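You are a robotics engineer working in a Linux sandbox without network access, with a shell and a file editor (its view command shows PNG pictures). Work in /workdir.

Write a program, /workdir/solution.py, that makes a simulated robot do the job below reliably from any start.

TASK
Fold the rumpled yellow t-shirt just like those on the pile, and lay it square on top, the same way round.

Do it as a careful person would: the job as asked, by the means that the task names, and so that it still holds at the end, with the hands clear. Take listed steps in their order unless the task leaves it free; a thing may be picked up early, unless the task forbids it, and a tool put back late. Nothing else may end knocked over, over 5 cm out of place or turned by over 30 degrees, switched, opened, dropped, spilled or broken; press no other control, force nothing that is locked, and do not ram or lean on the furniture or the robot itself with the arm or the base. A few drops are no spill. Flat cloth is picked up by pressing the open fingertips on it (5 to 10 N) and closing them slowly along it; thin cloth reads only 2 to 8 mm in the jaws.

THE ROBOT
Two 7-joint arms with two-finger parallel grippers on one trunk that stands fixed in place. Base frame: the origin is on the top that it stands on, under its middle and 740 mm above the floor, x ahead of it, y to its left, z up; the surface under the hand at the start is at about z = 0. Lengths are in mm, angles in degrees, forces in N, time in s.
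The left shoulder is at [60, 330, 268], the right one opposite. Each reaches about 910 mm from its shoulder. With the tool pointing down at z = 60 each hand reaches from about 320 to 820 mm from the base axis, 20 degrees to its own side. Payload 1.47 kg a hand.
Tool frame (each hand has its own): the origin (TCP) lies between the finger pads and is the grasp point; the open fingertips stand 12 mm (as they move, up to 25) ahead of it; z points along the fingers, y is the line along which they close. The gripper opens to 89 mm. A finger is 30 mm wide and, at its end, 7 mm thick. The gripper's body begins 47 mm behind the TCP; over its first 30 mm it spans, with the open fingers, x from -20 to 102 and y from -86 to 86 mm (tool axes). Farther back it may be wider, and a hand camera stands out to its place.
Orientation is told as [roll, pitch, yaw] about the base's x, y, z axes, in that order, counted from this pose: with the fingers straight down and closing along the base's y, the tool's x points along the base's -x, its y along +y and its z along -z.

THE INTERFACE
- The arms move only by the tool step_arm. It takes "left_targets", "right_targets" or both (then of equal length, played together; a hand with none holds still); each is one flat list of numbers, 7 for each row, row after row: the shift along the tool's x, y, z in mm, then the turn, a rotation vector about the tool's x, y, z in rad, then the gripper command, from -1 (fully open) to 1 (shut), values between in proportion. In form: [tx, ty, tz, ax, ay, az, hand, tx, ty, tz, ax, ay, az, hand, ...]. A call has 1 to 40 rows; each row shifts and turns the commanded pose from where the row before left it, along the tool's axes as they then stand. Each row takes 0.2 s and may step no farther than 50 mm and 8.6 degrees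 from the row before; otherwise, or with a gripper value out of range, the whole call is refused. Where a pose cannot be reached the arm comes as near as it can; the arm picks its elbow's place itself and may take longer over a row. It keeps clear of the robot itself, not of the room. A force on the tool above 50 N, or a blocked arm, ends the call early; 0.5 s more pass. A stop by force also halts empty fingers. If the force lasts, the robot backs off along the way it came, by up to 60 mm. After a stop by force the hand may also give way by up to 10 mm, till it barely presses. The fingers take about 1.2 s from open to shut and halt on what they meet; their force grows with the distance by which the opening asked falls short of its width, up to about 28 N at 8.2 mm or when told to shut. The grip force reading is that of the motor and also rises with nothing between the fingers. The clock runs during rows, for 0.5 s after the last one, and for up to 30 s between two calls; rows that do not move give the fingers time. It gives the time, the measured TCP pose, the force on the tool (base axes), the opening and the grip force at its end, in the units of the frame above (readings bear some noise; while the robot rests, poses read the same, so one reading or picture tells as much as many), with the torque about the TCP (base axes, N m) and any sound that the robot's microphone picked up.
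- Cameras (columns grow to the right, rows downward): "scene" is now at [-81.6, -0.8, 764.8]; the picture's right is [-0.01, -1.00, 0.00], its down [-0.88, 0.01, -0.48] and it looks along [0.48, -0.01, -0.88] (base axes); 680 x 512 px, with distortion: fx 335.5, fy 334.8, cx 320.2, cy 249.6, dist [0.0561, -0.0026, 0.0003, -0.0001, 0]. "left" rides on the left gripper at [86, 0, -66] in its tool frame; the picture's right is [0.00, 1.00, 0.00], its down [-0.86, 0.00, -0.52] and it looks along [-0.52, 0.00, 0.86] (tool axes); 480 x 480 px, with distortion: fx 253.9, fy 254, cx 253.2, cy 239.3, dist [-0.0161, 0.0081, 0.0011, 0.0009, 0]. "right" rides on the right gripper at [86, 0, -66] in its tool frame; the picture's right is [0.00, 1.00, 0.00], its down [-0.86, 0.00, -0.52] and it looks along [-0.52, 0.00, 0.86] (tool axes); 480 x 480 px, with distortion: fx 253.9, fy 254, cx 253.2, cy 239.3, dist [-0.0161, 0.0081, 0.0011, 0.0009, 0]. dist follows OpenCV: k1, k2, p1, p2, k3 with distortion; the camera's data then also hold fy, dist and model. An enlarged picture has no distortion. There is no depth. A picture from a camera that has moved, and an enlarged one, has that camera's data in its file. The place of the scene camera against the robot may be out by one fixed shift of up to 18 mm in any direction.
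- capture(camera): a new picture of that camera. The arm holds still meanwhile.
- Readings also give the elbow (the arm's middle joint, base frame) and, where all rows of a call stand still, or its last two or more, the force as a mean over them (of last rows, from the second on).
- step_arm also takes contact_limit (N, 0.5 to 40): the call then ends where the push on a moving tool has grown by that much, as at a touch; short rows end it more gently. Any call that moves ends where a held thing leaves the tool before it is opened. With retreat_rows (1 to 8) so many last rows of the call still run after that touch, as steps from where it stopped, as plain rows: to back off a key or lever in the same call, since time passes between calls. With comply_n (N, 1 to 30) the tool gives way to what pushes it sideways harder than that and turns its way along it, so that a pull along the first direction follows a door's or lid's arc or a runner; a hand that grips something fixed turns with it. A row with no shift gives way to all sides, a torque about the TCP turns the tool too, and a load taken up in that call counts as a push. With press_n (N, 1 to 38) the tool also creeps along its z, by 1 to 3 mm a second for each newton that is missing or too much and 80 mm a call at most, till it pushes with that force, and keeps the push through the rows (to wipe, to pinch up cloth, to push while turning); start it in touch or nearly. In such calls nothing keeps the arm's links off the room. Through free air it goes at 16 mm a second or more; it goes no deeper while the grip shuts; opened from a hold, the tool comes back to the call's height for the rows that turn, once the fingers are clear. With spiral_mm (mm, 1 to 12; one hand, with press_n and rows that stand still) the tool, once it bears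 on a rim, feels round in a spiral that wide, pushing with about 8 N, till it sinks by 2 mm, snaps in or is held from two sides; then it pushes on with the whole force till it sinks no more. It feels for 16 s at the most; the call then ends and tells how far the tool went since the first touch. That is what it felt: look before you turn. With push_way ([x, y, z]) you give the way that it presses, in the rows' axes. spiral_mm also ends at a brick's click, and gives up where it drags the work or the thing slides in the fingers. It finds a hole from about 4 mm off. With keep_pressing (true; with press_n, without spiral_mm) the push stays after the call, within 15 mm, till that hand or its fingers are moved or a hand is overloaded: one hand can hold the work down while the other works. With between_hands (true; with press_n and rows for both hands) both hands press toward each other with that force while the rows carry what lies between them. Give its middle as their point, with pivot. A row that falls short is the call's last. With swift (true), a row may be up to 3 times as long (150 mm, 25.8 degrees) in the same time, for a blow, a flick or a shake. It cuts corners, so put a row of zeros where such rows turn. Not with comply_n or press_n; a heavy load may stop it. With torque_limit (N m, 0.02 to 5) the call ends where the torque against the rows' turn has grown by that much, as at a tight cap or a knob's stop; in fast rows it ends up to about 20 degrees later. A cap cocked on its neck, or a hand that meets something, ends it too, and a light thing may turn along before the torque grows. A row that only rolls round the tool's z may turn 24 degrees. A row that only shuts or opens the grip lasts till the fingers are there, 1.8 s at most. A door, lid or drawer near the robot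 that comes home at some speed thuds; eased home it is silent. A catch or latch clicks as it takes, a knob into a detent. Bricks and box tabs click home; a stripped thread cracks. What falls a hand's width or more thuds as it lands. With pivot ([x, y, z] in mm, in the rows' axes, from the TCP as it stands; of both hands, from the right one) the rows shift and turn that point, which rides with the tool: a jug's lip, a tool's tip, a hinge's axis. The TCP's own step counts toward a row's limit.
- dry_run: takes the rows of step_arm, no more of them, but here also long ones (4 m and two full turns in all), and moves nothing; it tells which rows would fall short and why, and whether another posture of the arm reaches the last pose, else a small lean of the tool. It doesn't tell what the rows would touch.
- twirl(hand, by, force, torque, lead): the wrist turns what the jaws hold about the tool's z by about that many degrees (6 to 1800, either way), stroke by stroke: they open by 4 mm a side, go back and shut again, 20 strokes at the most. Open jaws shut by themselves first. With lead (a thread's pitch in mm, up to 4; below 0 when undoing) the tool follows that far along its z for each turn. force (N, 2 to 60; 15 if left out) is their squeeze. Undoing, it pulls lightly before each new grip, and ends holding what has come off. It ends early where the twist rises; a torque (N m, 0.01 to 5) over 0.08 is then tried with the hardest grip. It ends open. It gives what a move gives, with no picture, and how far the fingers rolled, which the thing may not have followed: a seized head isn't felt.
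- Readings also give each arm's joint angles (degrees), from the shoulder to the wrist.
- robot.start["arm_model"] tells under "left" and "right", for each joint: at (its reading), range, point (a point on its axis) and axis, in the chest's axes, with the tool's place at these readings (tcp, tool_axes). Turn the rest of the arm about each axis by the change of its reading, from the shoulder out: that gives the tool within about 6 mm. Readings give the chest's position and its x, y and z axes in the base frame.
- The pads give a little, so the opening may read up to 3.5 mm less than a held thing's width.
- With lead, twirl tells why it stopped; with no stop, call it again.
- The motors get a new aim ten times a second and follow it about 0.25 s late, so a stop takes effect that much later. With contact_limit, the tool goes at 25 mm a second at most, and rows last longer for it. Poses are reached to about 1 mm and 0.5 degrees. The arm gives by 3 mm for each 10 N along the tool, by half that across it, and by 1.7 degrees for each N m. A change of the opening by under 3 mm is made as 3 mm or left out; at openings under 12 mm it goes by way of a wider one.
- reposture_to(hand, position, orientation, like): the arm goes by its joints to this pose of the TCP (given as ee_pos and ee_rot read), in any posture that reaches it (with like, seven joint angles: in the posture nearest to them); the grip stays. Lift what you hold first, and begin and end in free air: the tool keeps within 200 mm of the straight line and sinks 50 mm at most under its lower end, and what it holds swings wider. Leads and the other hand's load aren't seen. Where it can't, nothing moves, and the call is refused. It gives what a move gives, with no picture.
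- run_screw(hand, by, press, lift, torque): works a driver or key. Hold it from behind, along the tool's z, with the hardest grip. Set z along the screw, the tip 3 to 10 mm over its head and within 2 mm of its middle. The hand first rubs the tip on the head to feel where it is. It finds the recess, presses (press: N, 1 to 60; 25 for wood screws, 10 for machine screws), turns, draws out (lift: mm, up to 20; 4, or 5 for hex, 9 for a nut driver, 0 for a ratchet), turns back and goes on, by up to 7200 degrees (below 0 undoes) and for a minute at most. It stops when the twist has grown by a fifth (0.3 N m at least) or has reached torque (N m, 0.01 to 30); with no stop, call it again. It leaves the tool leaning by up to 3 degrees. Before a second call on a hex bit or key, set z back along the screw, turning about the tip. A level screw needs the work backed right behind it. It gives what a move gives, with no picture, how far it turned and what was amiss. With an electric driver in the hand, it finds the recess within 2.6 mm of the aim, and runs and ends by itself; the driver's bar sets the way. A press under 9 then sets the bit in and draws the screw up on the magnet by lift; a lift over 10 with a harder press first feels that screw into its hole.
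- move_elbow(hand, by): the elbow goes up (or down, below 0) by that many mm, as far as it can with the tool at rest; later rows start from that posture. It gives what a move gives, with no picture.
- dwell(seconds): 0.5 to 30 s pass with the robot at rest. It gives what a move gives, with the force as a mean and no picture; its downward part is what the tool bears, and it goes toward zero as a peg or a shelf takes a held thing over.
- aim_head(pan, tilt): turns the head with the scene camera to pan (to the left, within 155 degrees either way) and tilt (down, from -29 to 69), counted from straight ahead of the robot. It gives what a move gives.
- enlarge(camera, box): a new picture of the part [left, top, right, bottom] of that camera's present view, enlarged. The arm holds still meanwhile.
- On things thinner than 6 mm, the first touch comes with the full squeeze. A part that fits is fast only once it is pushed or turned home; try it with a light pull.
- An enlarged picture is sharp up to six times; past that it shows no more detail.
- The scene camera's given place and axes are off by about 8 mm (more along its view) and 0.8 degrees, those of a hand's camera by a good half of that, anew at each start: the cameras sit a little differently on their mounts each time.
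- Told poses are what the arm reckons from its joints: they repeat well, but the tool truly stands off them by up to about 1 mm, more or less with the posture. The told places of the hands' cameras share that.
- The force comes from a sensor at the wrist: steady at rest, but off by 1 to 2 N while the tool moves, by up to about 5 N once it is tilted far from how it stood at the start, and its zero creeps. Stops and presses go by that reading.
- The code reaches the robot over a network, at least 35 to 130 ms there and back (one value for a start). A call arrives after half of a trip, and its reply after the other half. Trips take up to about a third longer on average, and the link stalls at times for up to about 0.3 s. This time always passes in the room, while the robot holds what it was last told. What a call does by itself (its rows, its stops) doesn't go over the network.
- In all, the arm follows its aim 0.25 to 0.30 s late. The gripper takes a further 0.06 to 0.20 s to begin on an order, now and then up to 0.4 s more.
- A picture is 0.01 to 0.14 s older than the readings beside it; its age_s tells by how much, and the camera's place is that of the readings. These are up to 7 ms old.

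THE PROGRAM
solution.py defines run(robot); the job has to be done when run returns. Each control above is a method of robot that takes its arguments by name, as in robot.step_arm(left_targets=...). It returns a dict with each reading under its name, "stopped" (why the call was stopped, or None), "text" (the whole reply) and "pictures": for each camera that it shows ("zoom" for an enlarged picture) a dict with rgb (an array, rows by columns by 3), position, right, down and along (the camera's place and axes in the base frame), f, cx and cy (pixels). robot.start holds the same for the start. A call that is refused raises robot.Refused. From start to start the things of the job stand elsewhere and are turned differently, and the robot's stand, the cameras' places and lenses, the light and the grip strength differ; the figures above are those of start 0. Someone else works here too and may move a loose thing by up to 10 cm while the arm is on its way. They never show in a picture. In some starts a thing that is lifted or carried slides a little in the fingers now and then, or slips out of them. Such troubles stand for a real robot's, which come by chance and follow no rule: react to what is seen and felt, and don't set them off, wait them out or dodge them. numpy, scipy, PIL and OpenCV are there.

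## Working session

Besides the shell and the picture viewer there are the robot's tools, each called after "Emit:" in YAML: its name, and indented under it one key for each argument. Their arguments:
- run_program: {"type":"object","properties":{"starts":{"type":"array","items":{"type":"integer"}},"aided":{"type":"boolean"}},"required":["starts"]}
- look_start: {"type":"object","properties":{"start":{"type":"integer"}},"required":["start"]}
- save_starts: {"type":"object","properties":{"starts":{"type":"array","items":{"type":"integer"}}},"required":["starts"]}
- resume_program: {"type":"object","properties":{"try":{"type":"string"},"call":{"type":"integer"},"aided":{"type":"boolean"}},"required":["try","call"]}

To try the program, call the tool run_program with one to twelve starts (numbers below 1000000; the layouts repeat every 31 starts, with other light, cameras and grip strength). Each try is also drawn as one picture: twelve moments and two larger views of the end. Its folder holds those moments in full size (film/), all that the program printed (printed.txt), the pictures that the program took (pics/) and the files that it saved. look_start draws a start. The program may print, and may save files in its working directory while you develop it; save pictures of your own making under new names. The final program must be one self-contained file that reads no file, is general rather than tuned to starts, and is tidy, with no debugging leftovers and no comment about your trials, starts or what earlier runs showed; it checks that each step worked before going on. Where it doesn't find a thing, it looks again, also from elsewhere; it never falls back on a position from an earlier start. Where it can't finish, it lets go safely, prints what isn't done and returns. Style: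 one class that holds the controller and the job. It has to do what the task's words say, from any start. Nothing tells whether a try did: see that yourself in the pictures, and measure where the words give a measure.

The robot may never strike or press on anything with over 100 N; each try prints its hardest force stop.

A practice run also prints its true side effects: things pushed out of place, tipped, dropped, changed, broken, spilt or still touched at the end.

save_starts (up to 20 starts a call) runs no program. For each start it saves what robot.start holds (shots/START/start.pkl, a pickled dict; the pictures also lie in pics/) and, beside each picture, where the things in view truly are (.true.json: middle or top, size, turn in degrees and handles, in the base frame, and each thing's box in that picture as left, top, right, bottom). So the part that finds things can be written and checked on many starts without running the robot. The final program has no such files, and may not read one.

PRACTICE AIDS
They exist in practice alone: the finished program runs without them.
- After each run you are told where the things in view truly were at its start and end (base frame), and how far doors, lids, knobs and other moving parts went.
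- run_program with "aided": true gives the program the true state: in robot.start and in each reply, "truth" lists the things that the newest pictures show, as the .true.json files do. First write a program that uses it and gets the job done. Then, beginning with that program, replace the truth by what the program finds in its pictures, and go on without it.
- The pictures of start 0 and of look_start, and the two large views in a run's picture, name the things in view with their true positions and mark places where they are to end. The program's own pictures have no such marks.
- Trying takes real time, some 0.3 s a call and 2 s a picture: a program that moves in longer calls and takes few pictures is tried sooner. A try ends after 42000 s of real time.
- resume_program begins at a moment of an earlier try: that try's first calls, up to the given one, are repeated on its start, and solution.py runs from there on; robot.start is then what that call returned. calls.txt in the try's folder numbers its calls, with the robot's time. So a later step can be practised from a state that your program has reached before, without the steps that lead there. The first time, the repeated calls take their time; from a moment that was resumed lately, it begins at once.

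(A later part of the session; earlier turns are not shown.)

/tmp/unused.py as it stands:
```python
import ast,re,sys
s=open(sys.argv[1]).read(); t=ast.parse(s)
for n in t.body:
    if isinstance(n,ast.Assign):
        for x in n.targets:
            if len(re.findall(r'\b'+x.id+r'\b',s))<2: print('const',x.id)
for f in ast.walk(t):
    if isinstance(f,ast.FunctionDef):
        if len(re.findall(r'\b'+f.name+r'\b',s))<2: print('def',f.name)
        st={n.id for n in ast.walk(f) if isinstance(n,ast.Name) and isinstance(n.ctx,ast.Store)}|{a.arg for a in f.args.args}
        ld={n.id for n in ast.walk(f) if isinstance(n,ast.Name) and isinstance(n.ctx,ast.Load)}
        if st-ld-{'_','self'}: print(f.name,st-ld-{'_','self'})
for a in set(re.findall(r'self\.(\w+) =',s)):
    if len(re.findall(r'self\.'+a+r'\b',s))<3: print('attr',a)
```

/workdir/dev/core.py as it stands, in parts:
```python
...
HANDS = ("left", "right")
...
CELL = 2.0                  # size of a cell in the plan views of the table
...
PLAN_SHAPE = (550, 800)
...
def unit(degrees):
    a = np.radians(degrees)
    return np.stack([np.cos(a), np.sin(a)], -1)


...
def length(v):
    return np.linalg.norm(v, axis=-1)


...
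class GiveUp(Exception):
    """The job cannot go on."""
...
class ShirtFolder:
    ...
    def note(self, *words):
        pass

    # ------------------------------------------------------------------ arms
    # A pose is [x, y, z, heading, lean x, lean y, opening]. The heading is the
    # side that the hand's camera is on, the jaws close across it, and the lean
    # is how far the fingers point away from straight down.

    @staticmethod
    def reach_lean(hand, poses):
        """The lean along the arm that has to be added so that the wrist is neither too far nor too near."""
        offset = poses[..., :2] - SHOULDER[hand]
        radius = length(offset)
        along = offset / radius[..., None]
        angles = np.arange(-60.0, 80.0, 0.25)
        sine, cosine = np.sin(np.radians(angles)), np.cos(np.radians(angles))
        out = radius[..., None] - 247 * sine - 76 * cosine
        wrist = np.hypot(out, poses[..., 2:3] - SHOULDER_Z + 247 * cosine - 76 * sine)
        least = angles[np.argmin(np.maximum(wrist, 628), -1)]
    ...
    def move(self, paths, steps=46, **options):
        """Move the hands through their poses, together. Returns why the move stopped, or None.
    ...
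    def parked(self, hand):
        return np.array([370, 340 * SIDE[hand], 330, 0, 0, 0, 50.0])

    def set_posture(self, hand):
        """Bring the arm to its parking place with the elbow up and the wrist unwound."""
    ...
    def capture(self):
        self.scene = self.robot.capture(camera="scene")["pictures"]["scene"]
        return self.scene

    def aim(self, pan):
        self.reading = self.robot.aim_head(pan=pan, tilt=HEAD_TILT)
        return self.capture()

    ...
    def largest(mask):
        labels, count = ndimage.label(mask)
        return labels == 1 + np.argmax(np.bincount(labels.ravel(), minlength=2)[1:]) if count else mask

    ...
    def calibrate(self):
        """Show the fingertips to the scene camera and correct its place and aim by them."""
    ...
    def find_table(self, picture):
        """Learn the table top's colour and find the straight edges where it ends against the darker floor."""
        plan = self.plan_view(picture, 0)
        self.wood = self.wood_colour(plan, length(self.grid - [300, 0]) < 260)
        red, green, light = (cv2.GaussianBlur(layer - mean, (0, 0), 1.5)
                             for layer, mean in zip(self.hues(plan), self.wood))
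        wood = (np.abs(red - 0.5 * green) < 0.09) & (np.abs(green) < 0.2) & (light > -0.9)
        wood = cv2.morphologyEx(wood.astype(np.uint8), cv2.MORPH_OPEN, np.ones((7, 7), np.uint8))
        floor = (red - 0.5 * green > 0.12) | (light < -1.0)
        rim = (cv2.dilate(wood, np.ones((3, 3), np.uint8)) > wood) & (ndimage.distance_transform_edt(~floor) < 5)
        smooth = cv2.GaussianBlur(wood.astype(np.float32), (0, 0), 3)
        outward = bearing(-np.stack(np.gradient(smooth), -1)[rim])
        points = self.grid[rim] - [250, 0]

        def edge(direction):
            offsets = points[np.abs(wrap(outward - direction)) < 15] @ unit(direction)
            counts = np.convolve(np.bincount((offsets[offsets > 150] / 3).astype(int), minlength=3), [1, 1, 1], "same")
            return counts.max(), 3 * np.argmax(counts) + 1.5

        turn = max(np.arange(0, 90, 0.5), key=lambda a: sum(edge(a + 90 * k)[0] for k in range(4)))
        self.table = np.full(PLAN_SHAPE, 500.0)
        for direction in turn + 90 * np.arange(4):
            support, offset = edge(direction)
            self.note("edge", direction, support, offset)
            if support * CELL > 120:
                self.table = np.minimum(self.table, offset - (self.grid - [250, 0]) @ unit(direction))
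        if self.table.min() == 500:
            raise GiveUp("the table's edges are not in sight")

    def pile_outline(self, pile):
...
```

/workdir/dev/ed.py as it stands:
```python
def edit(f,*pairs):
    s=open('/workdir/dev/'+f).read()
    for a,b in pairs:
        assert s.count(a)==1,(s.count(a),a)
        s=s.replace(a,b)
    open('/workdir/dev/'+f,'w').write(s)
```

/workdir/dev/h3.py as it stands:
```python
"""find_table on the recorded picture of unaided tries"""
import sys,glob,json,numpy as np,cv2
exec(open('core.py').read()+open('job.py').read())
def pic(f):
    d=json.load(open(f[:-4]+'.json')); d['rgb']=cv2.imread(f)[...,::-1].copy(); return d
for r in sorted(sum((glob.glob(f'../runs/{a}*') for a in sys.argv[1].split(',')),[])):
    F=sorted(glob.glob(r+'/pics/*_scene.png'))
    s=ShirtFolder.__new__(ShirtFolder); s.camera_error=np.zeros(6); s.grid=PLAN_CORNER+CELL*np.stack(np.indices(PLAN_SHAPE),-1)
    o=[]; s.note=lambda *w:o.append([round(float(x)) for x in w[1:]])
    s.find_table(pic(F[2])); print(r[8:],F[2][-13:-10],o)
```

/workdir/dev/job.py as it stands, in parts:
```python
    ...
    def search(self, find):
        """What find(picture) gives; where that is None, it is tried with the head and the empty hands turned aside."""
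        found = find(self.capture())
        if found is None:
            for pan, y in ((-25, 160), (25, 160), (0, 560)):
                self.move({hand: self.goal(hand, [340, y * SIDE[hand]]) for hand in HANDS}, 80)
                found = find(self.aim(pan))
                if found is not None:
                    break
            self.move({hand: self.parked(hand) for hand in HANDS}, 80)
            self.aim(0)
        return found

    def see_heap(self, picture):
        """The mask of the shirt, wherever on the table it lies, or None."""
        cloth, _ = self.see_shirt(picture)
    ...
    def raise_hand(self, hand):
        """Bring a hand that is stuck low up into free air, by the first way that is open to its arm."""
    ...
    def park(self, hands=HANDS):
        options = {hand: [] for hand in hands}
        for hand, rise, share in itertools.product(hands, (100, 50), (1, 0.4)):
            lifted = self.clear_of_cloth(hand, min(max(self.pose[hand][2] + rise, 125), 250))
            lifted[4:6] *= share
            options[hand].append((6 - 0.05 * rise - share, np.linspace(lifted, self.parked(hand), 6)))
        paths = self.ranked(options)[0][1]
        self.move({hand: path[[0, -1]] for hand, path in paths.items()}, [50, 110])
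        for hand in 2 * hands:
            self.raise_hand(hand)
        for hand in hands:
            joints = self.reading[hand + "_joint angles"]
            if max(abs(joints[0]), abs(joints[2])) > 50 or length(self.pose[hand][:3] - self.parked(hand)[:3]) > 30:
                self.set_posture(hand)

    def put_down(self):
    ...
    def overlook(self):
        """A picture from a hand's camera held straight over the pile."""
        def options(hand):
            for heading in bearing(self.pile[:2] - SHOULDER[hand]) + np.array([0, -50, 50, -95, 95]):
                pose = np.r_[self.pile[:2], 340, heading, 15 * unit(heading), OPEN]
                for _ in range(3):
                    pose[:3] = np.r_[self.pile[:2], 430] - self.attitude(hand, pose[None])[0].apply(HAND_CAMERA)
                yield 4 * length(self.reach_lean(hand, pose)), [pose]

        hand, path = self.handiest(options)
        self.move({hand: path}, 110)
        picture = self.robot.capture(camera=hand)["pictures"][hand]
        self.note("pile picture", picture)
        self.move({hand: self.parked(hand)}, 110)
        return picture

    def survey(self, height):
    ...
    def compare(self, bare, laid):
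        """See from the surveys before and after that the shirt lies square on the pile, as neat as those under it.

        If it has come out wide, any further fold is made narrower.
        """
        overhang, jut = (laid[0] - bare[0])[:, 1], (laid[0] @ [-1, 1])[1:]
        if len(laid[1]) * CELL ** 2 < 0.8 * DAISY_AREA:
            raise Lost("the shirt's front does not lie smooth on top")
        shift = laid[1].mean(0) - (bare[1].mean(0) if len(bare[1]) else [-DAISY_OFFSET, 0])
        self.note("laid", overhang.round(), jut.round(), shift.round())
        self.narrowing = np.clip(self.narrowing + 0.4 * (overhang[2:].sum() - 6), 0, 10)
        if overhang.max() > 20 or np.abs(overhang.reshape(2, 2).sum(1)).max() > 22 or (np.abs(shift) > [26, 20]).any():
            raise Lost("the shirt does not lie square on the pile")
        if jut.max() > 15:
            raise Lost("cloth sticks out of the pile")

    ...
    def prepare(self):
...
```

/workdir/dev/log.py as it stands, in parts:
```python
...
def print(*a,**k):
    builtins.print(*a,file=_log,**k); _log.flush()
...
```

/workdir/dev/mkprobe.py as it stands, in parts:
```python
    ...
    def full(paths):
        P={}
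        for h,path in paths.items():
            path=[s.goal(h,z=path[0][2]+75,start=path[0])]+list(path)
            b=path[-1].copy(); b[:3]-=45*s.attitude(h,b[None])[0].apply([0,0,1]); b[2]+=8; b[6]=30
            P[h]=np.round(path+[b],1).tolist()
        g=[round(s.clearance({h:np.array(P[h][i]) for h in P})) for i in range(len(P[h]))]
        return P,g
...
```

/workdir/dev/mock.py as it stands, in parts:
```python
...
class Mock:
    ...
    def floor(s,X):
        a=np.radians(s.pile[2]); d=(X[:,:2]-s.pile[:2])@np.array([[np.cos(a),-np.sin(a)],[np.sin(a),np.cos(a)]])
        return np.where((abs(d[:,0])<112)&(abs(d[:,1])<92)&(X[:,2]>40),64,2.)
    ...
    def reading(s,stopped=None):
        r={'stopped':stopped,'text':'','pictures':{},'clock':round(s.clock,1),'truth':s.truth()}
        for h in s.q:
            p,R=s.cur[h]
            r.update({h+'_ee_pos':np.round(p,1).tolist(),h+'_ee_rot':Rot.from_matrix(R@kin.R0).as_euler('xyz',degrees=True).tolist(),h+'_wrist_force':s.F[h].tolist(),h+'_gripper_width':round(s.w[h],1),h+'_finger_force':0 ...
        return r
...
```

```bash
cd /workdir; ls runs | tail -14; d=$(ls -d runs/027*391); ls $d; head -c 3500 $d/calls.txt; echo; cat $d/printed.txt; ls $d/pics | head -20; tail -12 dev/job.py; cd dev; python3 h3.py 025,027
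```

```text
025_start383
026_start373
027_start384
027_start385
027_start386
027_start387
027_start388
027_start389
027_start390
027_start391
027_start392
027_start393
027_start394
027_start395
calls.txt
film
film.png
pics
printed.txt
solution.py
1 3.6 s reposture_to
2 7.3 s reposture_to
3 8.6 s aim_head
4 8.8 s capture
5 11.0 s step_arm
6 11.1 s enlarge
7 12.9 s step_arm
8 13.1 s enlarge
9 15.3 s step_arm
10 15.4 s enlarge
11 18.5 s step_arm
12 18.7 s capture
13 19.0 s capture
14 21.2 s step_arm
15 22.6 s aim_head
16 22.7 s capture
17 24.5 s step_arm
18 26.3 s aim_head
19 26.4 s capture
20 29.0 s step_arm
21 30.4 s aim_head
22 30.6 s capture
23 30.8 s enlarge
24 33.0 s step_arm
25 34.1 s aim_head
26 34.3 s capture
27 34.6 s capture
28 34.8 s capture
29 35.0 s enlarge
30 37.1 s step_arm
31 39.1 s step_arm
32 45.9 s reposture_to
33 48.5 s step_arm
34 53.2 s step_arm
35 57.1 s step_arm
36 61.4 s step_arm
37 61.6 s enlarge
38 64.4 s step_arm
39 68.8 s step_arm
40 73.0 s step_arm
41 76.9 s step_arm
42 77.1 s enlarge
43 82.9 s step_arm
44 83.0 s enlarge
45 84.7 s step_arm
46 87.2 s step_arm
47 95.8 s step_arm
48 99.1 s step_arm
49 101.6 s step_arm
50 103.1 s step_arm
51 105.9 s step_arm
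52 109.8 s reposture_to
53 115.4 s step_arm
54 116.9 s step_arm
55 120.0 s step_arm
56 120.1 s capture
57 120.3 s capture
58 120.5 s enlarge
59 123.6 s step_arm
60 128.3 s step_arm
61 132.0 s step_arm
62 135.5 s step_arm
63 135.8 s enlarge
64 139.0 s step_arm
65 143.1 s step_arm
66 147.0 s step_arm
67 150.8 s step_arm
68 151.0 s enlarge
69 156.2 s step_arm
70 156.3 s enlarge
71 159.0 s step_arm
72 161.1 s step_arm
73 165.4 s step_arm
74 168.8 s step_arm
75 170.9 s step_arm
76 171.0 s enlarge
77 176.2 s step_arm
78 176.4 s enlarge
79 178.3 s step_arm
80 180.8 s step_arm
81 189.5 s step_arm
82 191.6 s step_arm
83 193.5 s step_arm
84 202.0 s step_arm
85 205.0 s step_arm
86 208.2 s step_arm
87 208.3 s capture
88 208.6 s capture
89 210.7 s step_arm
90 212.2 s aim_head
91 212.3 s capture
92 214.1 s step_arm
93 215.8 s aim_head
94 215.9 s capture
95 218.5 s step_arm
96 219.9 s aim_head
97 220.0 s capture
98 222.2 s step_arm
99 223.3 s aim_head
100 223.5 s capture

Starting over: the shirt slipped out of the fingers.
Starting over: a pinch caught nothing.
The shirt is not folded on the pile: the shirt is not in sight.
000_left.json
000_left.png
000_right.json
000_right.png
000_scene.json
000_scene.png
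005_scene.json
005_scene.png
007_zoom.json
007_zoom.png
009_zoom.json
009_zoom.png
012_zoom.json
012_zoom.png
014_scene.json
014_scene.png
015_scene.json
015_scene.png
018_scene.json
018_scene.png
                self.put_down()
            if self.reading["clock"] > LAST_START:
                break
        raise GiveUp("it could not be folded neatly")

    def run(self):
        try:
            self.work()
        except (GiveUp, self.robot.Refused) as reason:
            print(f"The shirt is not folded on the pile: {reason}.")
            if any(self.holds(hand) for hand in self.pose):
                self.put_down()
025_start372 014 [[0, 228, 458], [90, 234, 572], [180, 393, 316], [270, 260, 646]]
025_start373 014 [[44, 345, 344], [134, 27, 502], [224, 194, 464], [314, 516, 668]]
025_start374 014 [[0, 226, 412], [90, 262, 700], [180, 386, 322], [270, 222, 500]]
025_start375 014 [[90, 217, 514], [180, 308, 284], [270, 214, 658], [360, 209, 380]]
025_start376 014 [[0, 202, 406], [90, 171, 652], [180, 23, 152], [270, 239, 560]]
025_start377 014 [[90, 236, 572], [180, 389, 322], [270, 262, 640], [360, 235, 452]]
025_start378 014 [[44, 320, 368], [134, 33, 550], [224, 196, 422], [314, 536, 632]]
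025_start379 014 [[0, 183, 446], [90, 15, 734], [180, 20, 164], [270, 264, 634]]
025_start380 014 [[90, 18, 376], [180, 458, 320], [270, 282, 388], [360, 468, 484]]
025_start381 014 [[90, 217, 566], [180, 318, 298], [270, 261, 626], [360, 225, 434]]
025_start382 014 [[0, 145, 716], [90, 389, 406], [180, 3, 320], [270, 403, 394]]
025_start383 014 [[2, 561, 502], [92, 256, 734], [182, 540, 304], [272, 282, 478]]
027_start384 014 [[90, 156, 556], [180, 382, 326], [270, 264, 646], [360, 192, 466]]
027_start385 014 [[0, 181, 460], [90, 122, 542], [180, 405, 310], [270, 260, 670]]
027_start386 014 [[0, 257, 350], [90, 196, 628], [180, 162, 344], [270, 208, 562]]
027_start387 014 [[90, 171, 724], [180, 302, 290], [270, 225, 488], [360, 564, 394]]
027_start388 014 [[89, 226, 524], [179, 340, 304], [269, 266, 688], [359, 255, 400]]
027_start389 014 [[1, 539, 464], [91, 268, 638], [181, 555, 338], [271, 263, 560]]
027_start390 014 [[0, 233, 344], [90, 199, 542], [180, 18, 160], [270, 231, 658]]
027_start391 014 [[2, 15, 320], [92, 223, 572], [182, 7, 230], [272, 126, 584]]
027_start392 014 [[90, 280, 460], [180, 73, 302], [270, 298, 734], [360, 167, 430]]
027_start393 014 [[1, 208, 428], [91, 110, 538], [181, 11, 268], [271, 246, 674]]
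027_start394 014 [[0, 168, 392], [90, 9, 502], [180, 3, 244], [270, 268, 670]]
027_start395 014 [[90, 228, 598], [180, 465, 286], [270, 261, 578], [360, 480, 496]]
```

```bash
cd /workdir/dev; sed -i 's/pic(F\[2\])); print(r\[8:\],F\[2\]/pic(F[int(sys.argv[2])])); print(r[8:],F[int(sys.argv[2])]/' h3.py; python3 h3.py 025,027 1; cat h1.py; python3 h1.py 3 440 027_start391 5 16 zoom,scene
```

```text
025_start372 005 [[0, 238, 458], [90, 251, 574], [180, 392, 316], [270, 292, 646]]
025_start373 005 [[45, 343, 340], [135, 31, 154], [225, 205, 466], [315, 504, 668]]
025_start374 005 [[0, 226, 412], [90, 282, 700], [180, 387, 322], [270, 210, 500]]
025_start375 005 [[90, 215, 514], [180, 321, 284], [270, 219, 662], [360, 250, 380]]
025_start376 005 [[0, 196, 412], [90, 166, 652], [180, 23, 154], [270, 230, 560]]
025_start377 005 [[90, 253, 572], [180, 387, 322], [270, 288, 640], [360, 234, 452]]
025_start378 005 [[44, 323, 368], [134, 36, 550], [224, 196, 422], [314, 539, 632]]
025_start379 005 [[0, 247, 446], [90, 251, 574], [180, 25, 164], [270, 277, 634]]
025_start380 005 [[90, 20, 518], [180, 482, 320], [270, 280, 388], [360, 463, 484]]
025_start381 005 [[90, 241, 566], [180, 318, 298], [270, 262, 626], [360, 218, 434]]
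025_start382 005 [[0, 133, 712], [90, 392, 406], [180, 3, 320], [270, 389, 394]]
025_start383 005 [[2, 550, 502], [92, 259, 734], [182, 543, 308], [272, 237, 478]]
027_start384 005 [[90, 155, 556], [180, 386, 326], [270, 287, 650], [360, 201, 466]]
027_start385 005 [[0, 212, 458], [90, 137, 542], [180, 401, 310], [270, 285, 674]]
027_start386 005 [[0, 251, 350], [90, 202, 628], [180, 164, 344], [270, 205, 562]]
027_start387 005 [[90, 188, 724], [180, 303, 290], [270, 224, 488], [360, 614, 394]]
027_start388 005 [[89, 233, 524], [179, 339, 304], [269, 265, 688], [359, 288, 400]]
027_start389 005 [[1, 544, 464], [91, 282, 638], [181, 551, 338], [271, 287, 560]]
027_start390 005 [[0, 259, 346], [90, 189, 544], [180, 18, 160], [270, 240, 656]]
027_start391 005 [[1, 269, 322], [91, 189, 572], [181, 10, 212], [271, 197, 584]]
027_start392 005 [[90, 286, 460], [180, 64, 298], [270, 291, 734], [360, 171, 430]]
027_start393 005 [[1, 225, 428], [91, 104, 538], [181, 6, 268], [271, 248, 674]]
027_start394 005 [[0, 217, 394], [90, 167, 526], [180, 40, 290], [270, 276, 670]]
027_start395 005 [[90, 238, 598], [180, 471, 286], [270, 264, 578], [360, 470, 496]]
"""h1.py cols size RUNDIR [from to] : montage of a try's zoom / hand pictures"""
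import sys,glob,cv2,numpy as np,os
cols,S=int(sys.argv[1]),int(sys.argv[2]); r=glob.glob(f'/workdir/runs/{sys.argv[3]}*')[0]
a,b=(int(sys.argv[4]),int(sys.argv[5])) if len(sys.argv)>5 else (0,9999)
kinds=sys.argv[6].split(',') if len(sys.argv)>6 else ['zoom','left','right']
ims=[]
for f in sorted(glob.glob(r+'/pics/*.png')):
    n,k=os.path.basename(f)[:-4].split('_')
    if not(a<=int(n)<=b) or k not in kinds: continue
    im=cv2.imread(f); h,w=im.shape[:2]; s=min(S/w,0.75*S/h); im=cv2.resize(im,None,fx=s,fy=s,interpolation=cv2.INTER_AREA)
    o=np.zeros((int(.75*S)+1,S+1,3),np.uint8); o[:im.shape[0],:im.shape[1]]=im[:o.shape[0],:o.shape[1]]
    cv2.putText(o,n+k[0],(3,14),0,.5,(255,255,0),1); ims.append(o)
while len(ims)%cols: ims.append(ims[0]*0)
cv2.imwrite('/tmp/a.png',np.vstack([np.hstack(ims[i:i+cols]) for i in range(0,len(ims),cols)])); print(len(ims))
6
```

View /tmp/a.png

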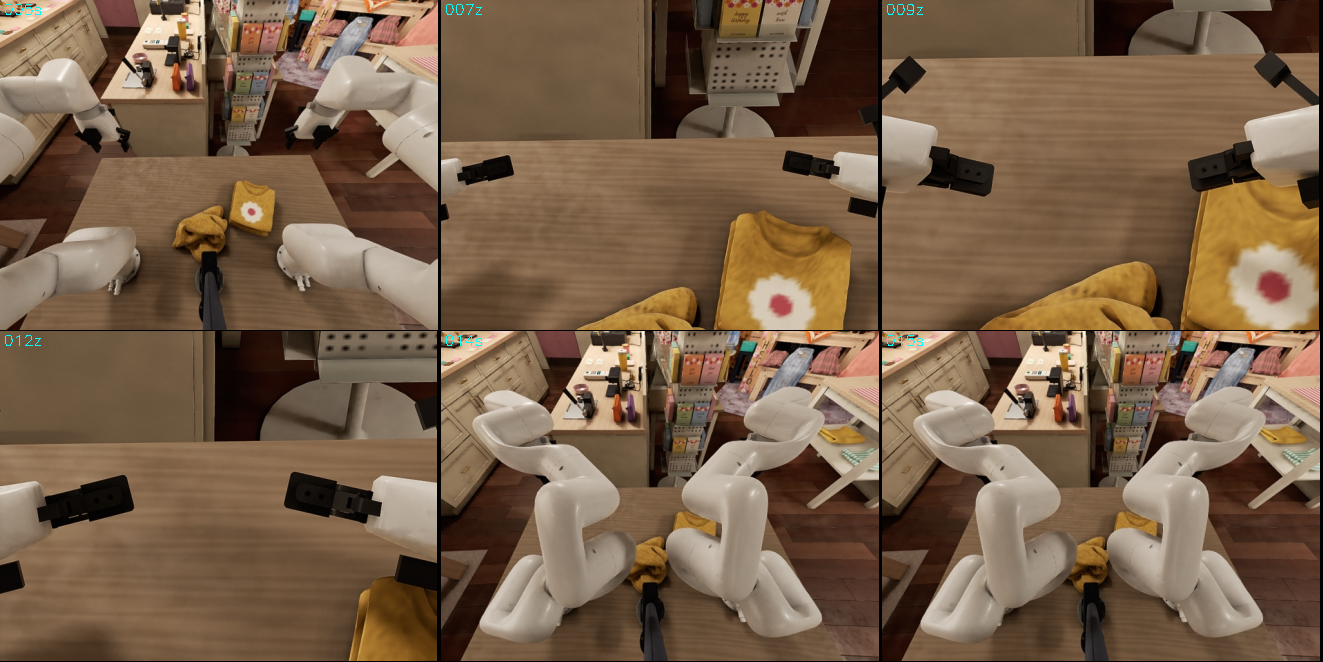

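```bash
cd /workdir/dev; cp core.py core_v11.py; cp job.py job_v11.py; cat > e12.py <<'EOF'
from ed import edit
edit('core.py',
('''        """Learn the table top's colour and find the straight edges where it ends against the darker floor."""
''','''        """Learn the table top's colour and find the straight edges where it ends against the darker floor.

        Where no edge shows, the table counts only as far as its top is seen.
        """
'''),
('''        self.table = np.full(PLAN_SHAPE, 500.0)
        for direction in turn + 90 * np.arange(4):
            support, offset = edge(direction)
            self.note("edge", direction, support, offset)
            if support * CELL > 120:
                self.table = np.minimum(self.table, offset - (self.grid - [250, 0]) @ unit(direction))
        if self.table.min() == 500:
            raise GiveUp("the table's edges are not in sight")
''','''        if max(edge(turn + 90 * k)[0] for k in range(4)) * CELL < 120:
            raise GiveUp("the table's edges are not in sight")
        self.table = np.full(PLAN_SHAPE, 500.0)
        for direction in turn + 90 * np.arange(4):
            support, offset = edge(direction)
            ahead = (self.grid - [250, 0]) @ unit(direction)
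            if support * CELL < 120:
                offset = ahead[self.largest(wood > 0)].max()
            self.note("edge", direction, support, offset)
            self.table = np.minimum(self.table, offset - ahead)
'''))
EOF
python3 e12.py; python3 h3.py 025,027 1; echo; python3 h3.py 025_start379,027_start391,027_start394 2
```

```text
025_start372 005 [[0, 238, 458], [90, 251, 574], [180, 392, 316], [270, 292, 646]]
025_start373 005 [[45, 343, 340], [135, 31, 544], [225, 205, 466], [315, 504, 668]]
025_start374 005 [[0, 226, 412], [90, 282, 700], [180, 387, 322], [270, 210, 500]]
025_start375 005 [[90, 215, 514], [180, 321, 284], [270, 219, 662], [360, 250, 380]]
025_start376 005 [[0, 196, 412], [90, 166, 652], [180, 23, 350], [270, 230, 560]]
025_start377 005 [[90, 253, 572], [180, 387, 322], [270, 288, 640], [360, 234, 452]]
025_start378 005 [[44, 323, 368], [134, 36, 551], [224, 196, 422], [314, 539, 632]]
025_start379 005 [[0, 247, 446], [90, 251, 574], [180, 25, 355], [270, 277, 634]]
025_start380 005 [[90, 20, 804], [180, 482, 320], [270, 280, 388], [360, 463, 484]]
025_start381 005 [[90, 241, 566], [180, 318, 298], [270, 262, 626], [360, 218, 434]]
025_start382 005 [[0, 133, 712], [90, 392, 406], [180, 3, 353], [270, 389, 394]]
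025_start383 005 [[2, 550, 502], [92, 259, 734], [182, 543, 308], [272, 237, 478]]
027_start384 005 [[90, 155, 556], [180, 386, 326], [270, 287, 650], [360, 201, 466]]
027_start385 005 [[0, 212, 458], [90, 137, 542], [180, 401, 310], [270, 285, 674]]
027_start386 005 [[0, 251, 350], [90, 202, 628], [180, 164, 344], [270, 205, 562]]
027_start387 005 [[90, 188, 724], [180, 303, 290], [270, 224, 488], [360, 614, 394]]
027_start388 005 [[89, 233, 524], [179, 339, 304], [269, 265, 688], [359, 288, 400]]
027_start389 005 [[1, 544, 464], [91, 282, 638], [181, 551, 338], [271, 287, 560]]
027_start390 005 [[0, 259, 346], [90, 189, 544], [180, 18, 350], [270, 240, 656]]
027_start391 005 [[1, 269, 322], [91, 189, 572], [181, 10, 362], [271, 197, 584]]
027_start392 005 [[90, 286, 460], [180, 64, 298], [270, 291, 734], [360, 171, 430]]
027_start393 005 [[1, 225, 428], [91, 104, 538], [181, 6, 362], [271, 248, 674]]
027_start394 005 [[0, 217, 394], [90, 167, 526], [180, 40, 350], [270, 276, 670]]
027_start395 005 [[90, 238, 598], [180, 471, 286], [270, 264, 578], [360, 470, 496]]

025_start379 014 [[0, 183, 446], [90, 15, 672], [180, 20, 355], [270, 264, 634]]
027_start391 014 [[2, 15, 764], [92, 223, 572], [182, 7, 366], [272, 126, 584]]
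027_start394 014 [[0, 168, 392], [90, 9, 548], [180, 3, 350], [270, 268, 670]]
```

```bash
cd /workdir/dev; cat > e12b.py <<'EOF'
from ed import edit
edit('job.py',
('''        for hand in 2 * hands:
            self.raise_hand(hand)
        for hand in hands:
            joints = self.reading[hand + "_joint angles"]
            if max(abs(joints[0]), abs(joints[2])) > 50 or length(self.pose[hand][:3] - self.parked(hand)[:3]) > 30:
                self.set_posture(hand)
''','''        for hand in 2 * hands:
            self.raise_hand(hand)
        self.check_posture(hands)
'''),
('''            self.move({hand: self.parked(hand) for hand in HANDS}, 80)
            self.aim(0)
''','''            self.stand_back()
            self.aim(0)
'''),
('''        self.move({hand: self.parked(hand)}, 110)
        return picture
''','''        self.stand_back([hand])
        return picture
'''),
('''        self.aim(0)
        self.calibrate()
        self.move({hand: self.parked(hand) for hand in HANDS}, 110)
        self.find_table(self.capture())
''','''        picture = self.aim(0)
        self.calibrate()
        self.stand_back()
        self.find_table(picture)
'''),
('overhang.max() > 20','overhang.max() > 17'))
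edit('core.py',
('''    @staticmethod
    def twist(hand, pose):
''','''    def check_posture(self, hands):
        """Set the posture of each arm that has not got to its parking place or has swung its elbow aside."""
        for hand in hands:
            joints = self.reading[hand + "_joint angles"]
            if max(abs(joints[0]), abs(joints[2])) > 50 or length(self.pose[hand][:3] - self.parked(hand)[:3]) > 30:
                self.set_posture(hand)

    def stand_back(self, hands=HANDS):
        """Take hands that are in free air straight to their parking places."""
        self.move({hand: self.parked(hand) for hand in hands}, 110)
        self.check_posture(hands)

    @staticmethod
    def twist(hand, pose):
'''))
EOF
python3 e12b.py; cat log.py; cat exp.py; cat final.py; sed -n 295,306p core.py
```

```text
import time,builtins,pickle
_log=open('log.txt','w')
def print(*a,**k):
    builtins.print(*a,file=_log,**k); _log.flush()
class Timeout(Exception): pass
class Logged(ShirtFolder):
    shots=0
    limit=265
    def note(s,*w):
        if w[0]=='move':
            L=s.reading
            print(f"t={L['clock']} {w[2] or ''} rows={len(next(iter(w[1].values())))} {'STOP '+L['stopped'][:90] if L['stopped'] else ''}")
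            bad=False
            for h,p in w[1].items():
                m=length(s.measured(h)[0]-p[-1][:3]); bad|=m>9 and 'contact_limit' not in w[2]
                print('    ',h[0],np.round(p[-1]).astype(int).tolist(),'at',L[h+'_ee_pos'],'miss',round(m,1),'F',L[h+'_wrist_force'],'w',L[h+'_gripper_width'],L[h+'_finger_force'],'q',np.round(L[h+'_joint angles']).astype(int).tolist())
            T=[x for x in L['text'].split('\n') if x and not x.startswith(('left_','right_','clock','chest','head'))]
            if bad or any('short' in x or 'sound' in x or 'heard' in x for x in T): print('   TEXT',' | '.join(T)[:700])
            if L['clock']>s.limit: raise Timeout()
        elif w[0]=='hem?' and w[3].max()>1.6: pass
        elif w[0]=='zoom': print('zoom')
        elif w[0]=='carried':
            p=(s.pose['left']+s.pose['right'])[:2]/2; s.zoom(at_height(p+170*unit(np.arange(0,360,45)),np.array([40,330]*4)))
        elif w[0] in('look','pile picture'):
            s.shots+=1; name=f"{'L' if w[0]=='look' else 'P'}{s.shots:02d}"; print('dump',name); s.dump(name,pic=w[1]); s.stereo=getattr(s,'want',0); s.want=0
        else: print(*w)
    def compare(s,a,b):
        try: super().compare(a,b); print('CHECK OK')
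        except Lost as e: print('CHECK FAILED',e); raise
    def overlook(s):
        s.want=s.over_pile; return super().overlook()
    def move(s,paths,*a,**k):
        if getattr(s,'stereo',None) and len(paths)==1:
            (h,_),=paths.items(); s.stereo=None
            for i,d in enumerate((90,-90)):
                p=s.pose[h].copy() if i==0 else p
                super().move({h:s.goal(h,p[:2]+d*unit(p[3]+90),p[2]-50,start=p)},110); r=s.robot.capture(camera=h)
                s.dump(f'S{s.shots:02d}_{i}',pic=r['pictures'][h])
            print('truth',[t for t in r.get('truth',[]) if t['name']=='daisy t-shirt'])
        return super().move(paths,*a,**k)
    def dump(s,name,**k):
        pickle.dump(dict(k,err=s.camera_error,wood=s.wood,pile=s.pile,pose=dict(s.pose),reading={a:b for a,b in s.reading.items() if a!='pictures'},scene={a:(b if a!='rgb' else b[:,:,:1]*0) for a,b in s.scene.items()},table=s.table.astype('f2')),open(name+'.pkl','wb'))


class Exp(Logged):
    limit=560
    def set_posture(s,hand):
        z=s.pose[hand][2] if hand in s.pose else None
        super().set_posture(hand); print('reposture',hand,z,s.reading['stopped'],s.reading['clock'])
    def overlook(s):
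        p=ShirtFolder.overlook(s)
        if s.over_pile: print('truth',[t for t in s.robot.capture(camera='scene').get('truth',[]) if t['name']=='daisy t-shirt'])
        return p


def run(robot):
    import traceback
    try: Exp(robot).run()
    except Timeout: print('TIMEOUT')
    except Exception: print(traceback.format_exc())
import ast,sys
src=open('core.py').read()+open('job.py').read()
L=src.split('\n'); kill=set()
for n in ast.walk(ast.parse(src)):
    if isinstance(n,ast.Expr) and isinstance(n.value,ast.Call) and getattr(n.value.func,'attr','')=='note': kill|=set(range(n.lineno-1,n.end_lineno))
    if isinstance(n,ast.FunctionDef) and n.name=='note': kill|=set(range(n.lineno-1,n.end_lineno+1))
s='\n'.join(l for i,l in enumerate(L) if i not in kill)
for a,b in [("except self.robot.Refused as refusal:","except self.robot.Refused:"),
 ("best = np.r_[origins[i], liked + turn], cost[i], values[:, i]","best = np.r_[origins[i], liked + turn], cost[i]"),
 ("        return best[:2]\n","        return best\n"),
 ("        cost, paths = self.ranked(options)[0]\n","        paths = self.ranked(options)[0][1]\n"),
 ("""        picture = self.robot.enlarge(camera="scene", box=np.r_[low, high].astype(int).tolist())["pictures"]["zoom"]
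        return picture""","""        return self.robot.enlarge(camera="scene", box=np.r_[low, high].astype(int).tolist())["pictures"]["zoom"]"""),
 ]:
    assert s.count(a)==1,a
    s=s.replace(a,b)
s=s.rstrip('\n')+'\n\n\ndef run(robot):\n    ShirtFolder(robot).run()\n'
open(sys.argv[1] if len(sys.argv)>1 else '../solution.py','w').write(s)
for i,l in enumerate(s.split('\n')):
    if len(l)>122: print(i+1,len(l),l.strip()[:100])
        else:
            self.pose[hand] = self.goal(hand, opening=self.reading[hand + "_gripper_width"], start=self.parked(hand))
            self.adopt(hand)

    def check_posture(self, hands):
        """Set the posture of each arm that has not got to its parking place or has swung its elbow aside."""
        for hand in hands:
            joints = self.reading[hand + "_joint angles"]
            if max(abs(joints[0]), abs(joints[2])) > 50 or length(self.pose[hand][:3] - self.parked(hand)[:3]) > 30:
                self.set_posture(hand)

    def stand_back(self, hands=HANDS):
```

```bash
cd /workdir/dev; cat > exp_prep.py <<'EOF'


class Exp(Logged):
    limit=560
    def set_posture(s,hand):
        super().set_posture(hand); print('reposture',hand,s.reading['stopped'],s.reading['clock'],s.reading[hand+'_joint angles'])


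def run(robot):
    import traceback
    try: Exp(robot).prepare()
    except Exception: print(traceback.format_exc())
EOF
cat core.py job.py log.py exp_prep.py > ../solution.py
```

```text
(no output)
```

Emit:
run_program:
  starts: [391,379,394,392]

```text
start 391: the program ran to its end; ended at 24 s after 14 calls; force stops 0; side effects: none; picture: runs/028_start391/film.png
truly, at the start (base frame, mm): daisy t-shirt middle [174.0, 19.0, 26.0], its own corners (two of the hem, then the upper outer ends) [[193.0, 15.0, 1.0], [151.0, 67.0, 1.0], [125.0, 100.0, 5.0], [250.0, -45.0, 1.0]], the middle of its top edge [158.0, 133.0, 1.0], 24% lying open; folded daisy t-shirt middle [279.0, -205.0, 52.0], turned -108.0 degrees; folded daisy t-shirt middle [285.0, -204.0, 31.0], turned -107.0 degrees; folded daisy t-shirt middle [277.0, -206.0, 10.0], turned -110.0 degrees
truly, at the end (base frame, mm): daisy t-shirt middle [174.0, 19.0, 26.0], its own corners (two of the hem, then the upper outer ends) [[193.0, 15.0, 1.0], [151.0, 67.0, 1.0], [125.0, 100.0, 5.0], [250.0, -45.0, 1.0]], the middle of its top edge [158.0, 133.0, 1.0], 24% lying open; folded daisy t-shirt middle [279.0, -205.0, 52.0], turned -108.0 degrees; folded daisy t-shirt middle [285.0, -204.0, 31.0], turned -107.0 degrees; folded daisy t-shirt middle [277.0, -206.0, 10.0], turned -110.0 degrees

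start 379: the program ran to its end; ended at 17 s after 13 calls; force stops 0; side effects: none; picture: runs/028_start379/film.png
truly, at the start (base frame, mm): daisy t-shirt middle [272.0, 58.0, 26.0], its own corners (two of the hem, then the upper outer ends) [[289.0, 50.0, 1.0], [260.0, 110.0, 1.0], [242.0, 148.0, 5.0], [331.0, -21.0, 1.0]], the middle of its top edge [282.0, 173.0, 1.0], 24% lying open; folded daisy t-shirt middle [328.0, -267.0, 52.0], turned -109.0 degrees; folded daisy t-shirt middle [334.0, -266.0, 31.0], turned -108.0 degrees; folded daisy t-shirt middle [326.0, -268.0, 10.0], turned -110.0 degrees
truly, at the end (base frame, mm): daisy t-shirt middle [272.0, 58.0, 26.0], its own corners (two of the hem, then the upper outer ends) [[289.0, 50.0, 1.0], [260.0, 110.0, 1.0], [242.0, 148.0, 5.0], [331.0, -21.0, 1.0]], the middle of its top edge [282.0, 173.0, 1.0], 24% lying open; folded daisy t-shirt middle [328.0, -267.0, 52.0], turned -109.0 degrees; folded daisy t-shirt middle [334.0, -266.0, 31.0], turned -108.0 degrees; folded daisy t-shirt middle [326.0, -268.0, 10.0], turned -110.0 degrees

start 394: the program ran to its end; ended at 17 s after 13 calls; force stops 0; side effects: none; picture: runs/028_start394/film.png
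truly, at the start (base frame, mm): daisy t-shirt middle [226.0, 0.0, 26.0], its own corners (two of the hem, then the upper outer ends) [[244.0, -5.0, 1.0], [205.0, 49.0, 1.0], [179.0, 82.0, 5.0], [299.0, -67.0, 1.0]], the middle of its top edge [214.0, 114.0, 1.0], 24% lying open; folded daisy t-shirt middle [283.0, -331.0, 52.0], turned -72.0 degrees; folded daisy t-shirt middle [287.0, -325.0, 31.0], turned -70.0 degrees; folded daisy t-shirt middle [284.0, -330.0, 10.0], turned -73.0 degrees
truly, at the end (base frame, mm): daisy t-shirt middle [226.0, 0.0, 26.0], its own corners (two of the hem, then the upper outer ends) [[244.0, -5.0, 1.0], [205.0, 49.0, 1.0], [179.0, 82.0, 5.0], [299.0, -67.0, 1.0]], the middle of its top edge [214.0, 114.0, 1.0], 24% lying open; folded daisy t-shirt middle [283.0, -331.0, 52.0], turned -72.0 degrees; folded daisy t-shirt middle [287.0, -325.0, 31.0], turned -70.0 degrees; folded daisy t-shirt middle [284.0, -330.0, 10.0], turned -73.0 degrees

start 392: the program ran to its end; ended at 18 s after 13 calls; force stops 0; side effects: none; picture: runs/028_start392/film.png
truly, at the start (base frame, mm): daisy t-shirt middle [359.0, -90.0, 26.0], its own corners (two of the hem, then the upper outer ends) [[374.0, -101.0, 1.0], [357.0, -36.0, 1.0], [345.0, 4.0, 5.0], [403.0, -178.0, 1.0]], the middle of its top edge [389.0, 21.0, 1.0], 23% lying open; folded daisy t-shirt middle [373.0, -375.0, 52.0], turned -116.0 degrees; folded daisy t-shirt middle [378.0, -369.0, 31.0], turned -115.0 degrees; folded daisy t-shirt middle [370.0, -372.0, 10.0], turned -118.0 degrees
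truly, at the end (base frame, mm): daisy t-shirt middle [359.0, -90.0, 26.0], its own corners (two of the hem, then the upper outer ends) [[374.0, -101.0, 1.0], [357.0, -36.0, 1.0], [345.0, 4.0, 5.0], [403.0, -178.0, 1.0]], the middle of its top edge [389.0, 21.0, 1.0], 23% lying open; folded daisy t-shirt middle [373.0, -375.0, 52.0], turned -116.0 degrees; folded daisy t-shirt middle [378.0, -369.0, 31.0], turned -115.0 degrees; folded daisy t-shirt middle [370.0, -372.0, 10.0], turned -118.0 degrees
```

```bash
cd /workdir/dev; cp final_v11.py ../solution.py; for s in 391 379 394 392; do echo == $s; grep -E "^t=|^     [lr] |reposture|edge|Trace|Error" ../runs/028_start$s/log.txt | sed -E 's/at \[.*q /q /' | cut -c1-150; done
```

```text
== 391
reposture left None 3.6 [-0.9, -32.8, -0.8, 129.9, -0.2, 82.9, -1.7]
reposture right None 7.2 [-0.9, -32.9, -0.6, 130.0, -0.5, 82.9, -1.4]
t=11.0 {'swift': True} rows=5 
     l [420, 230, 150, -18, 33, -81, 0] q [90, -24, -115, 153, 75, 66, -108]
     r [420, -230, 150, 18, 33, 81, 0] q [40, 24, -64, 152, 93, 107, -112]
t=12.8 {'swift': True} rows=2 
     l [325, 125, 140, -13, 30, -86, 0] q [115, 35, -113, 163, 91, 95, -73]
     r [325, -125, 140, 13, 30, 86, 0] q [57, -23, -53, 165, 70, 48, -66]
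t=15.2 {'swift': True} rows=2 
     l [430, 90, 130, -21, 27, -91, 0] q [56, 36, -52, 150, 120, 114, -109]
     r [430, -90, 130, 21, 27, 91, 0] q [51, 33, -48, 150, 118, 112, -110]
t=18.9 {'swift': True} rows=5 
     l [370, 340, 330, 0, 0, 0, 50] q [102, 59, -136, 127, 37, 101, -44]
     r [370, -340, 330, 0, 0, 0, 50] q [2, -33, -3, 130, -1, 83, 0]
reposture left None 22.9 [-0.3, -33.0, -1.1, 130.1, -0.6, 82.8, -1.2]
edge 0.0 265 352.5
edge 90.0 195 604.5
edge 180.0 7 350.00000000000006
edge 270.0 204 592.5
== 379
reposture left None 3.8 [-1.0, -32.9, -0.5, 130.0, -0.4, 82.9, -1.4]
reposture right None 7.3 [-0.6, -33.1, -0.9, 130.3, -0.4, 82.8, -1.3]
t=10.9 {'swift': True} rows=5 
     l [420, 230, 150, -18, 33, -81, 0] q [39, 23, -64, 152, 92, 106, -112]
     r [420, -230, 150, 18, 33, 81, 0] q [38, 22, -63, 152, 92, 105, -112]
t=12.3 {'swift': True} rows=2 
     l [325, 125, 140, -13, 30, -86, 0] q [55, -22, -51, 164, 71, 50, -66]
     r [325, -125, 140, 13, 30, 86, 0] q [53, -22, -49, 165, 71, 50, -66]
t=13.7 {'swift': True} rows=2 
     l [430, 90, 130, -21, 27, -91, 0] q [50, 32, -47, 150, 117, 111, -110]
     r [430, -90, 130, 21, 27, 91, 0] q [49, 31, -46, 150, 116, 109, -111]
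t=16.8 {'swift': True} rows=5 
     l [370, 340, 330, 0, 0, 0, 50] q [1, -33, -2, 130, -1, 83, -1]
     r [370, -340, 330, 0, 0, 0, 50] q [2, -33, -3, 130, -2, 83, 0]
edge 0.0 227 454.5
edge 90.0 291 556.5
edge 180.0 172 343.5
edge 270.0 266 646.5
== 394
reposture left None 3.6 [-1.6, -32.9, -0.2, 130.1, -0.2, 82.9, -1.7]
reposture right None 7.0 [-0.1, -33.1, -1.5, 130.3, -0.6, 82.7, -1.3]
t=10.4 {'swift': True} rows=5 
     l [420, 230, 150, -18, 33, -81, 0] q [40, 24, -65, 152, 93, 107, -112]
     r [420, -230, 150, 18, 33, 81, 0] q [38, 22, -63, 152, 92, 105, -112]
t=12.0 {'swift': True} rows=2 
     l [325, 125, 140, -13, 30, -86, 0] q [58, -24, -53, 164, 69, 48, -66]
     r [325, -125, 140, 13, 30, 86, 0] q [53, -21, -49, 164, 71, 50, -66]
t=13.3 {'swift': True} rows=2 
     l [430, 90, 130, -21, 27, -91, 0] q [54, 35, -51, 150, 119, 114, -109]
     r [430, -90, 130, 21, 27, 91, 0] q [48, 31, -46, 150, 117, 109, -110]
t=16.7 {'swift': True} rows=5 
     l [370, 340, 330, 0, 0, 0, 50] q [2, -33, -3, 130, -1, 83, 0]
     r [370, -340, 330, 0, 0, 0, 50] q [2, -33, -2, 130, -2, 83, 0]
edge 0.0 239 400.5
edge 90.0 172 502.5
edge 180.0 53 350.00000000000006
edge 270.0 279 700.5
== 392
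reposture left None 3.5 [-0.2, -33.2, -1.3, 130.3, -0.6, 82.8, -1.1]
reposture right None 7.1 [-0.7, -32.9, -0.7, 130.1, -0.6, 82.8, -1.1]
t=10.6 {'swift': True} rows=5 
     l [420, 230, 150, -18, 33, -81, 0] q [40, 24, -65, 152, 93, 106, -112]
     r [420, -230, 150, 18, 33, 81, 0] q [40, 24, -65, 152, 93, 106, -112]
t=12.2 {'swift': True} rows=2 
     l [325, 125, 140, -13, 30, -86, 0] q [57, -23, -52, 165, 70, 48, -66]
     r [325, -125, 140, 13, 30, 86, 0] q [56, -23, -52, 165, 70, 48, -66]
t=14.5 {'swift': True} rows=2 
     l [430, 90, 130, -21, 27, -91, 0] q [51, 33, -48, 150, 118, 111, -110]
     r [430, -90, 130, 21, 27, 91, 0] q [51, 33, -48, 150, 118, 111, -110]
t=17.7 {'swift': True} rows=5 
     l [370, 340, 330, 0, 0, 0, 50] q [2, -33, -3, 130, -2, 83, 0]
     r [370, -340, 330, 0, 0, 0, 50] q [3, -33, -3, 130, -2, 83, 0]
edge 0.0 223 448.5
edge 90.0 279 454.5
edge 180.0 134 343.5
edge 270.0 301 748.5
```

```bash
cd /workdir/dev; python3 final.py; cp ../solution.py final_v12.py; python3 /tmp/unused.py ../solution.py; awk 'length>120' ../solution.py; diff final_v11.py final_v12.py; timeout 500 python3 m2.py 3 2>&1 | tail -5
```

```text
def __init__
attr pile_grips
292a293,304
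>     def check_posture(self, hands):
>         """Set the posture of each arm that has not got to its parking place or has swung its elbow aside."""
>         for hand in hands:
>             joints = self.reading[hand + "_joint angles"]
>             if max(abs(joints[0]), abs(joints[2])) > 50 or length(self.pose[hand][:3] - self.parked(hand)[:3]) > 30:
>                 self.set_posture(hand)
> 
>     def stand_back(self, hands=HANDS):
>         """Take hands that are in free air straight to their parking places."""
>         self.move({hand: self.parked(hand) for hand in hands}, 110)
>         self.check_posture(hands)
> 
453c465,468
<         """Learn the table top's colour and find the straight edges where it ends against the darker floor."""
---
>         """Learn the table top's colour and find the straight edges where it ends against the darker floor.
> 
>         Where no edge shows, the table counts only as far as its top is seen.
>         """
471a487,488
>         if max(edge(turn + 90 * k)[0] for k in range(4)) * CELL < 120:
>             raise GiveUp("the table's edges are not in sight")
475,478c492,495
<             if support * CELL > 120:
<                 self.table = np.minimum(self.table, offset - (self.grid - [250, 0]) @ unit(direction))
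<         if self.table.min() == 500:
<             raise GiveUp("the table's edges are not in sight")
---
>             ahead = (self.grid - [250, 0]) @ unit(direction)
>             if support * CELL < 120:
>                 offset = ahead[self.largest(wood > 0)].max()
>             self.table = np.minimum(self.table, offset - ahead)
739c756
<             self.move({hand: self.parked(hand) for hand in HANDS}, 80)
---
>             self.stand_back()
1041,1044c1058
<         for hand in hands:
<             joints = self.reading[hand + "_joint angles"]
<             if max(abs(joints[0]), abs(joints[2])) > 50 or length(self.pose[hand][:3] - self.parked(hand)[:3]) > 30:
<                 self.set_posture(hand)
---
>         self.check_posture(hands)
1425c1439
<         self.move({hand: self.parked(hand)}, 110)
---
>         self.stand_back([hand])
1453c1467
<         if overhang.max() > 20 or np.abs(overhang.reshape(2, 2).sum(1)).max() > 22 or (np.abs(shift) > [26, 20]).any():
---
>         if overhang.max() > 17 or np.abs(overhang.reshape(2, 2).sum(1)).max() > 22 or (np.abs(shift) > [26, 20]).any():
1463c1477
<         self.aim(0)
---
>         picture = self.aim(0)
1465,1466c1479,1480
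<         self.move({hand: self.parked(hand) for hand in HANDS}, 110)
<         self.find_table(self.capture())
---
>         self.stand_back()
>         self.find_table(picture)
Starting over: the shirt's front does not lie smooth on top.
The shirt is not folded on the pile: the shirt is not in sight.
226.79999999999671 0
```

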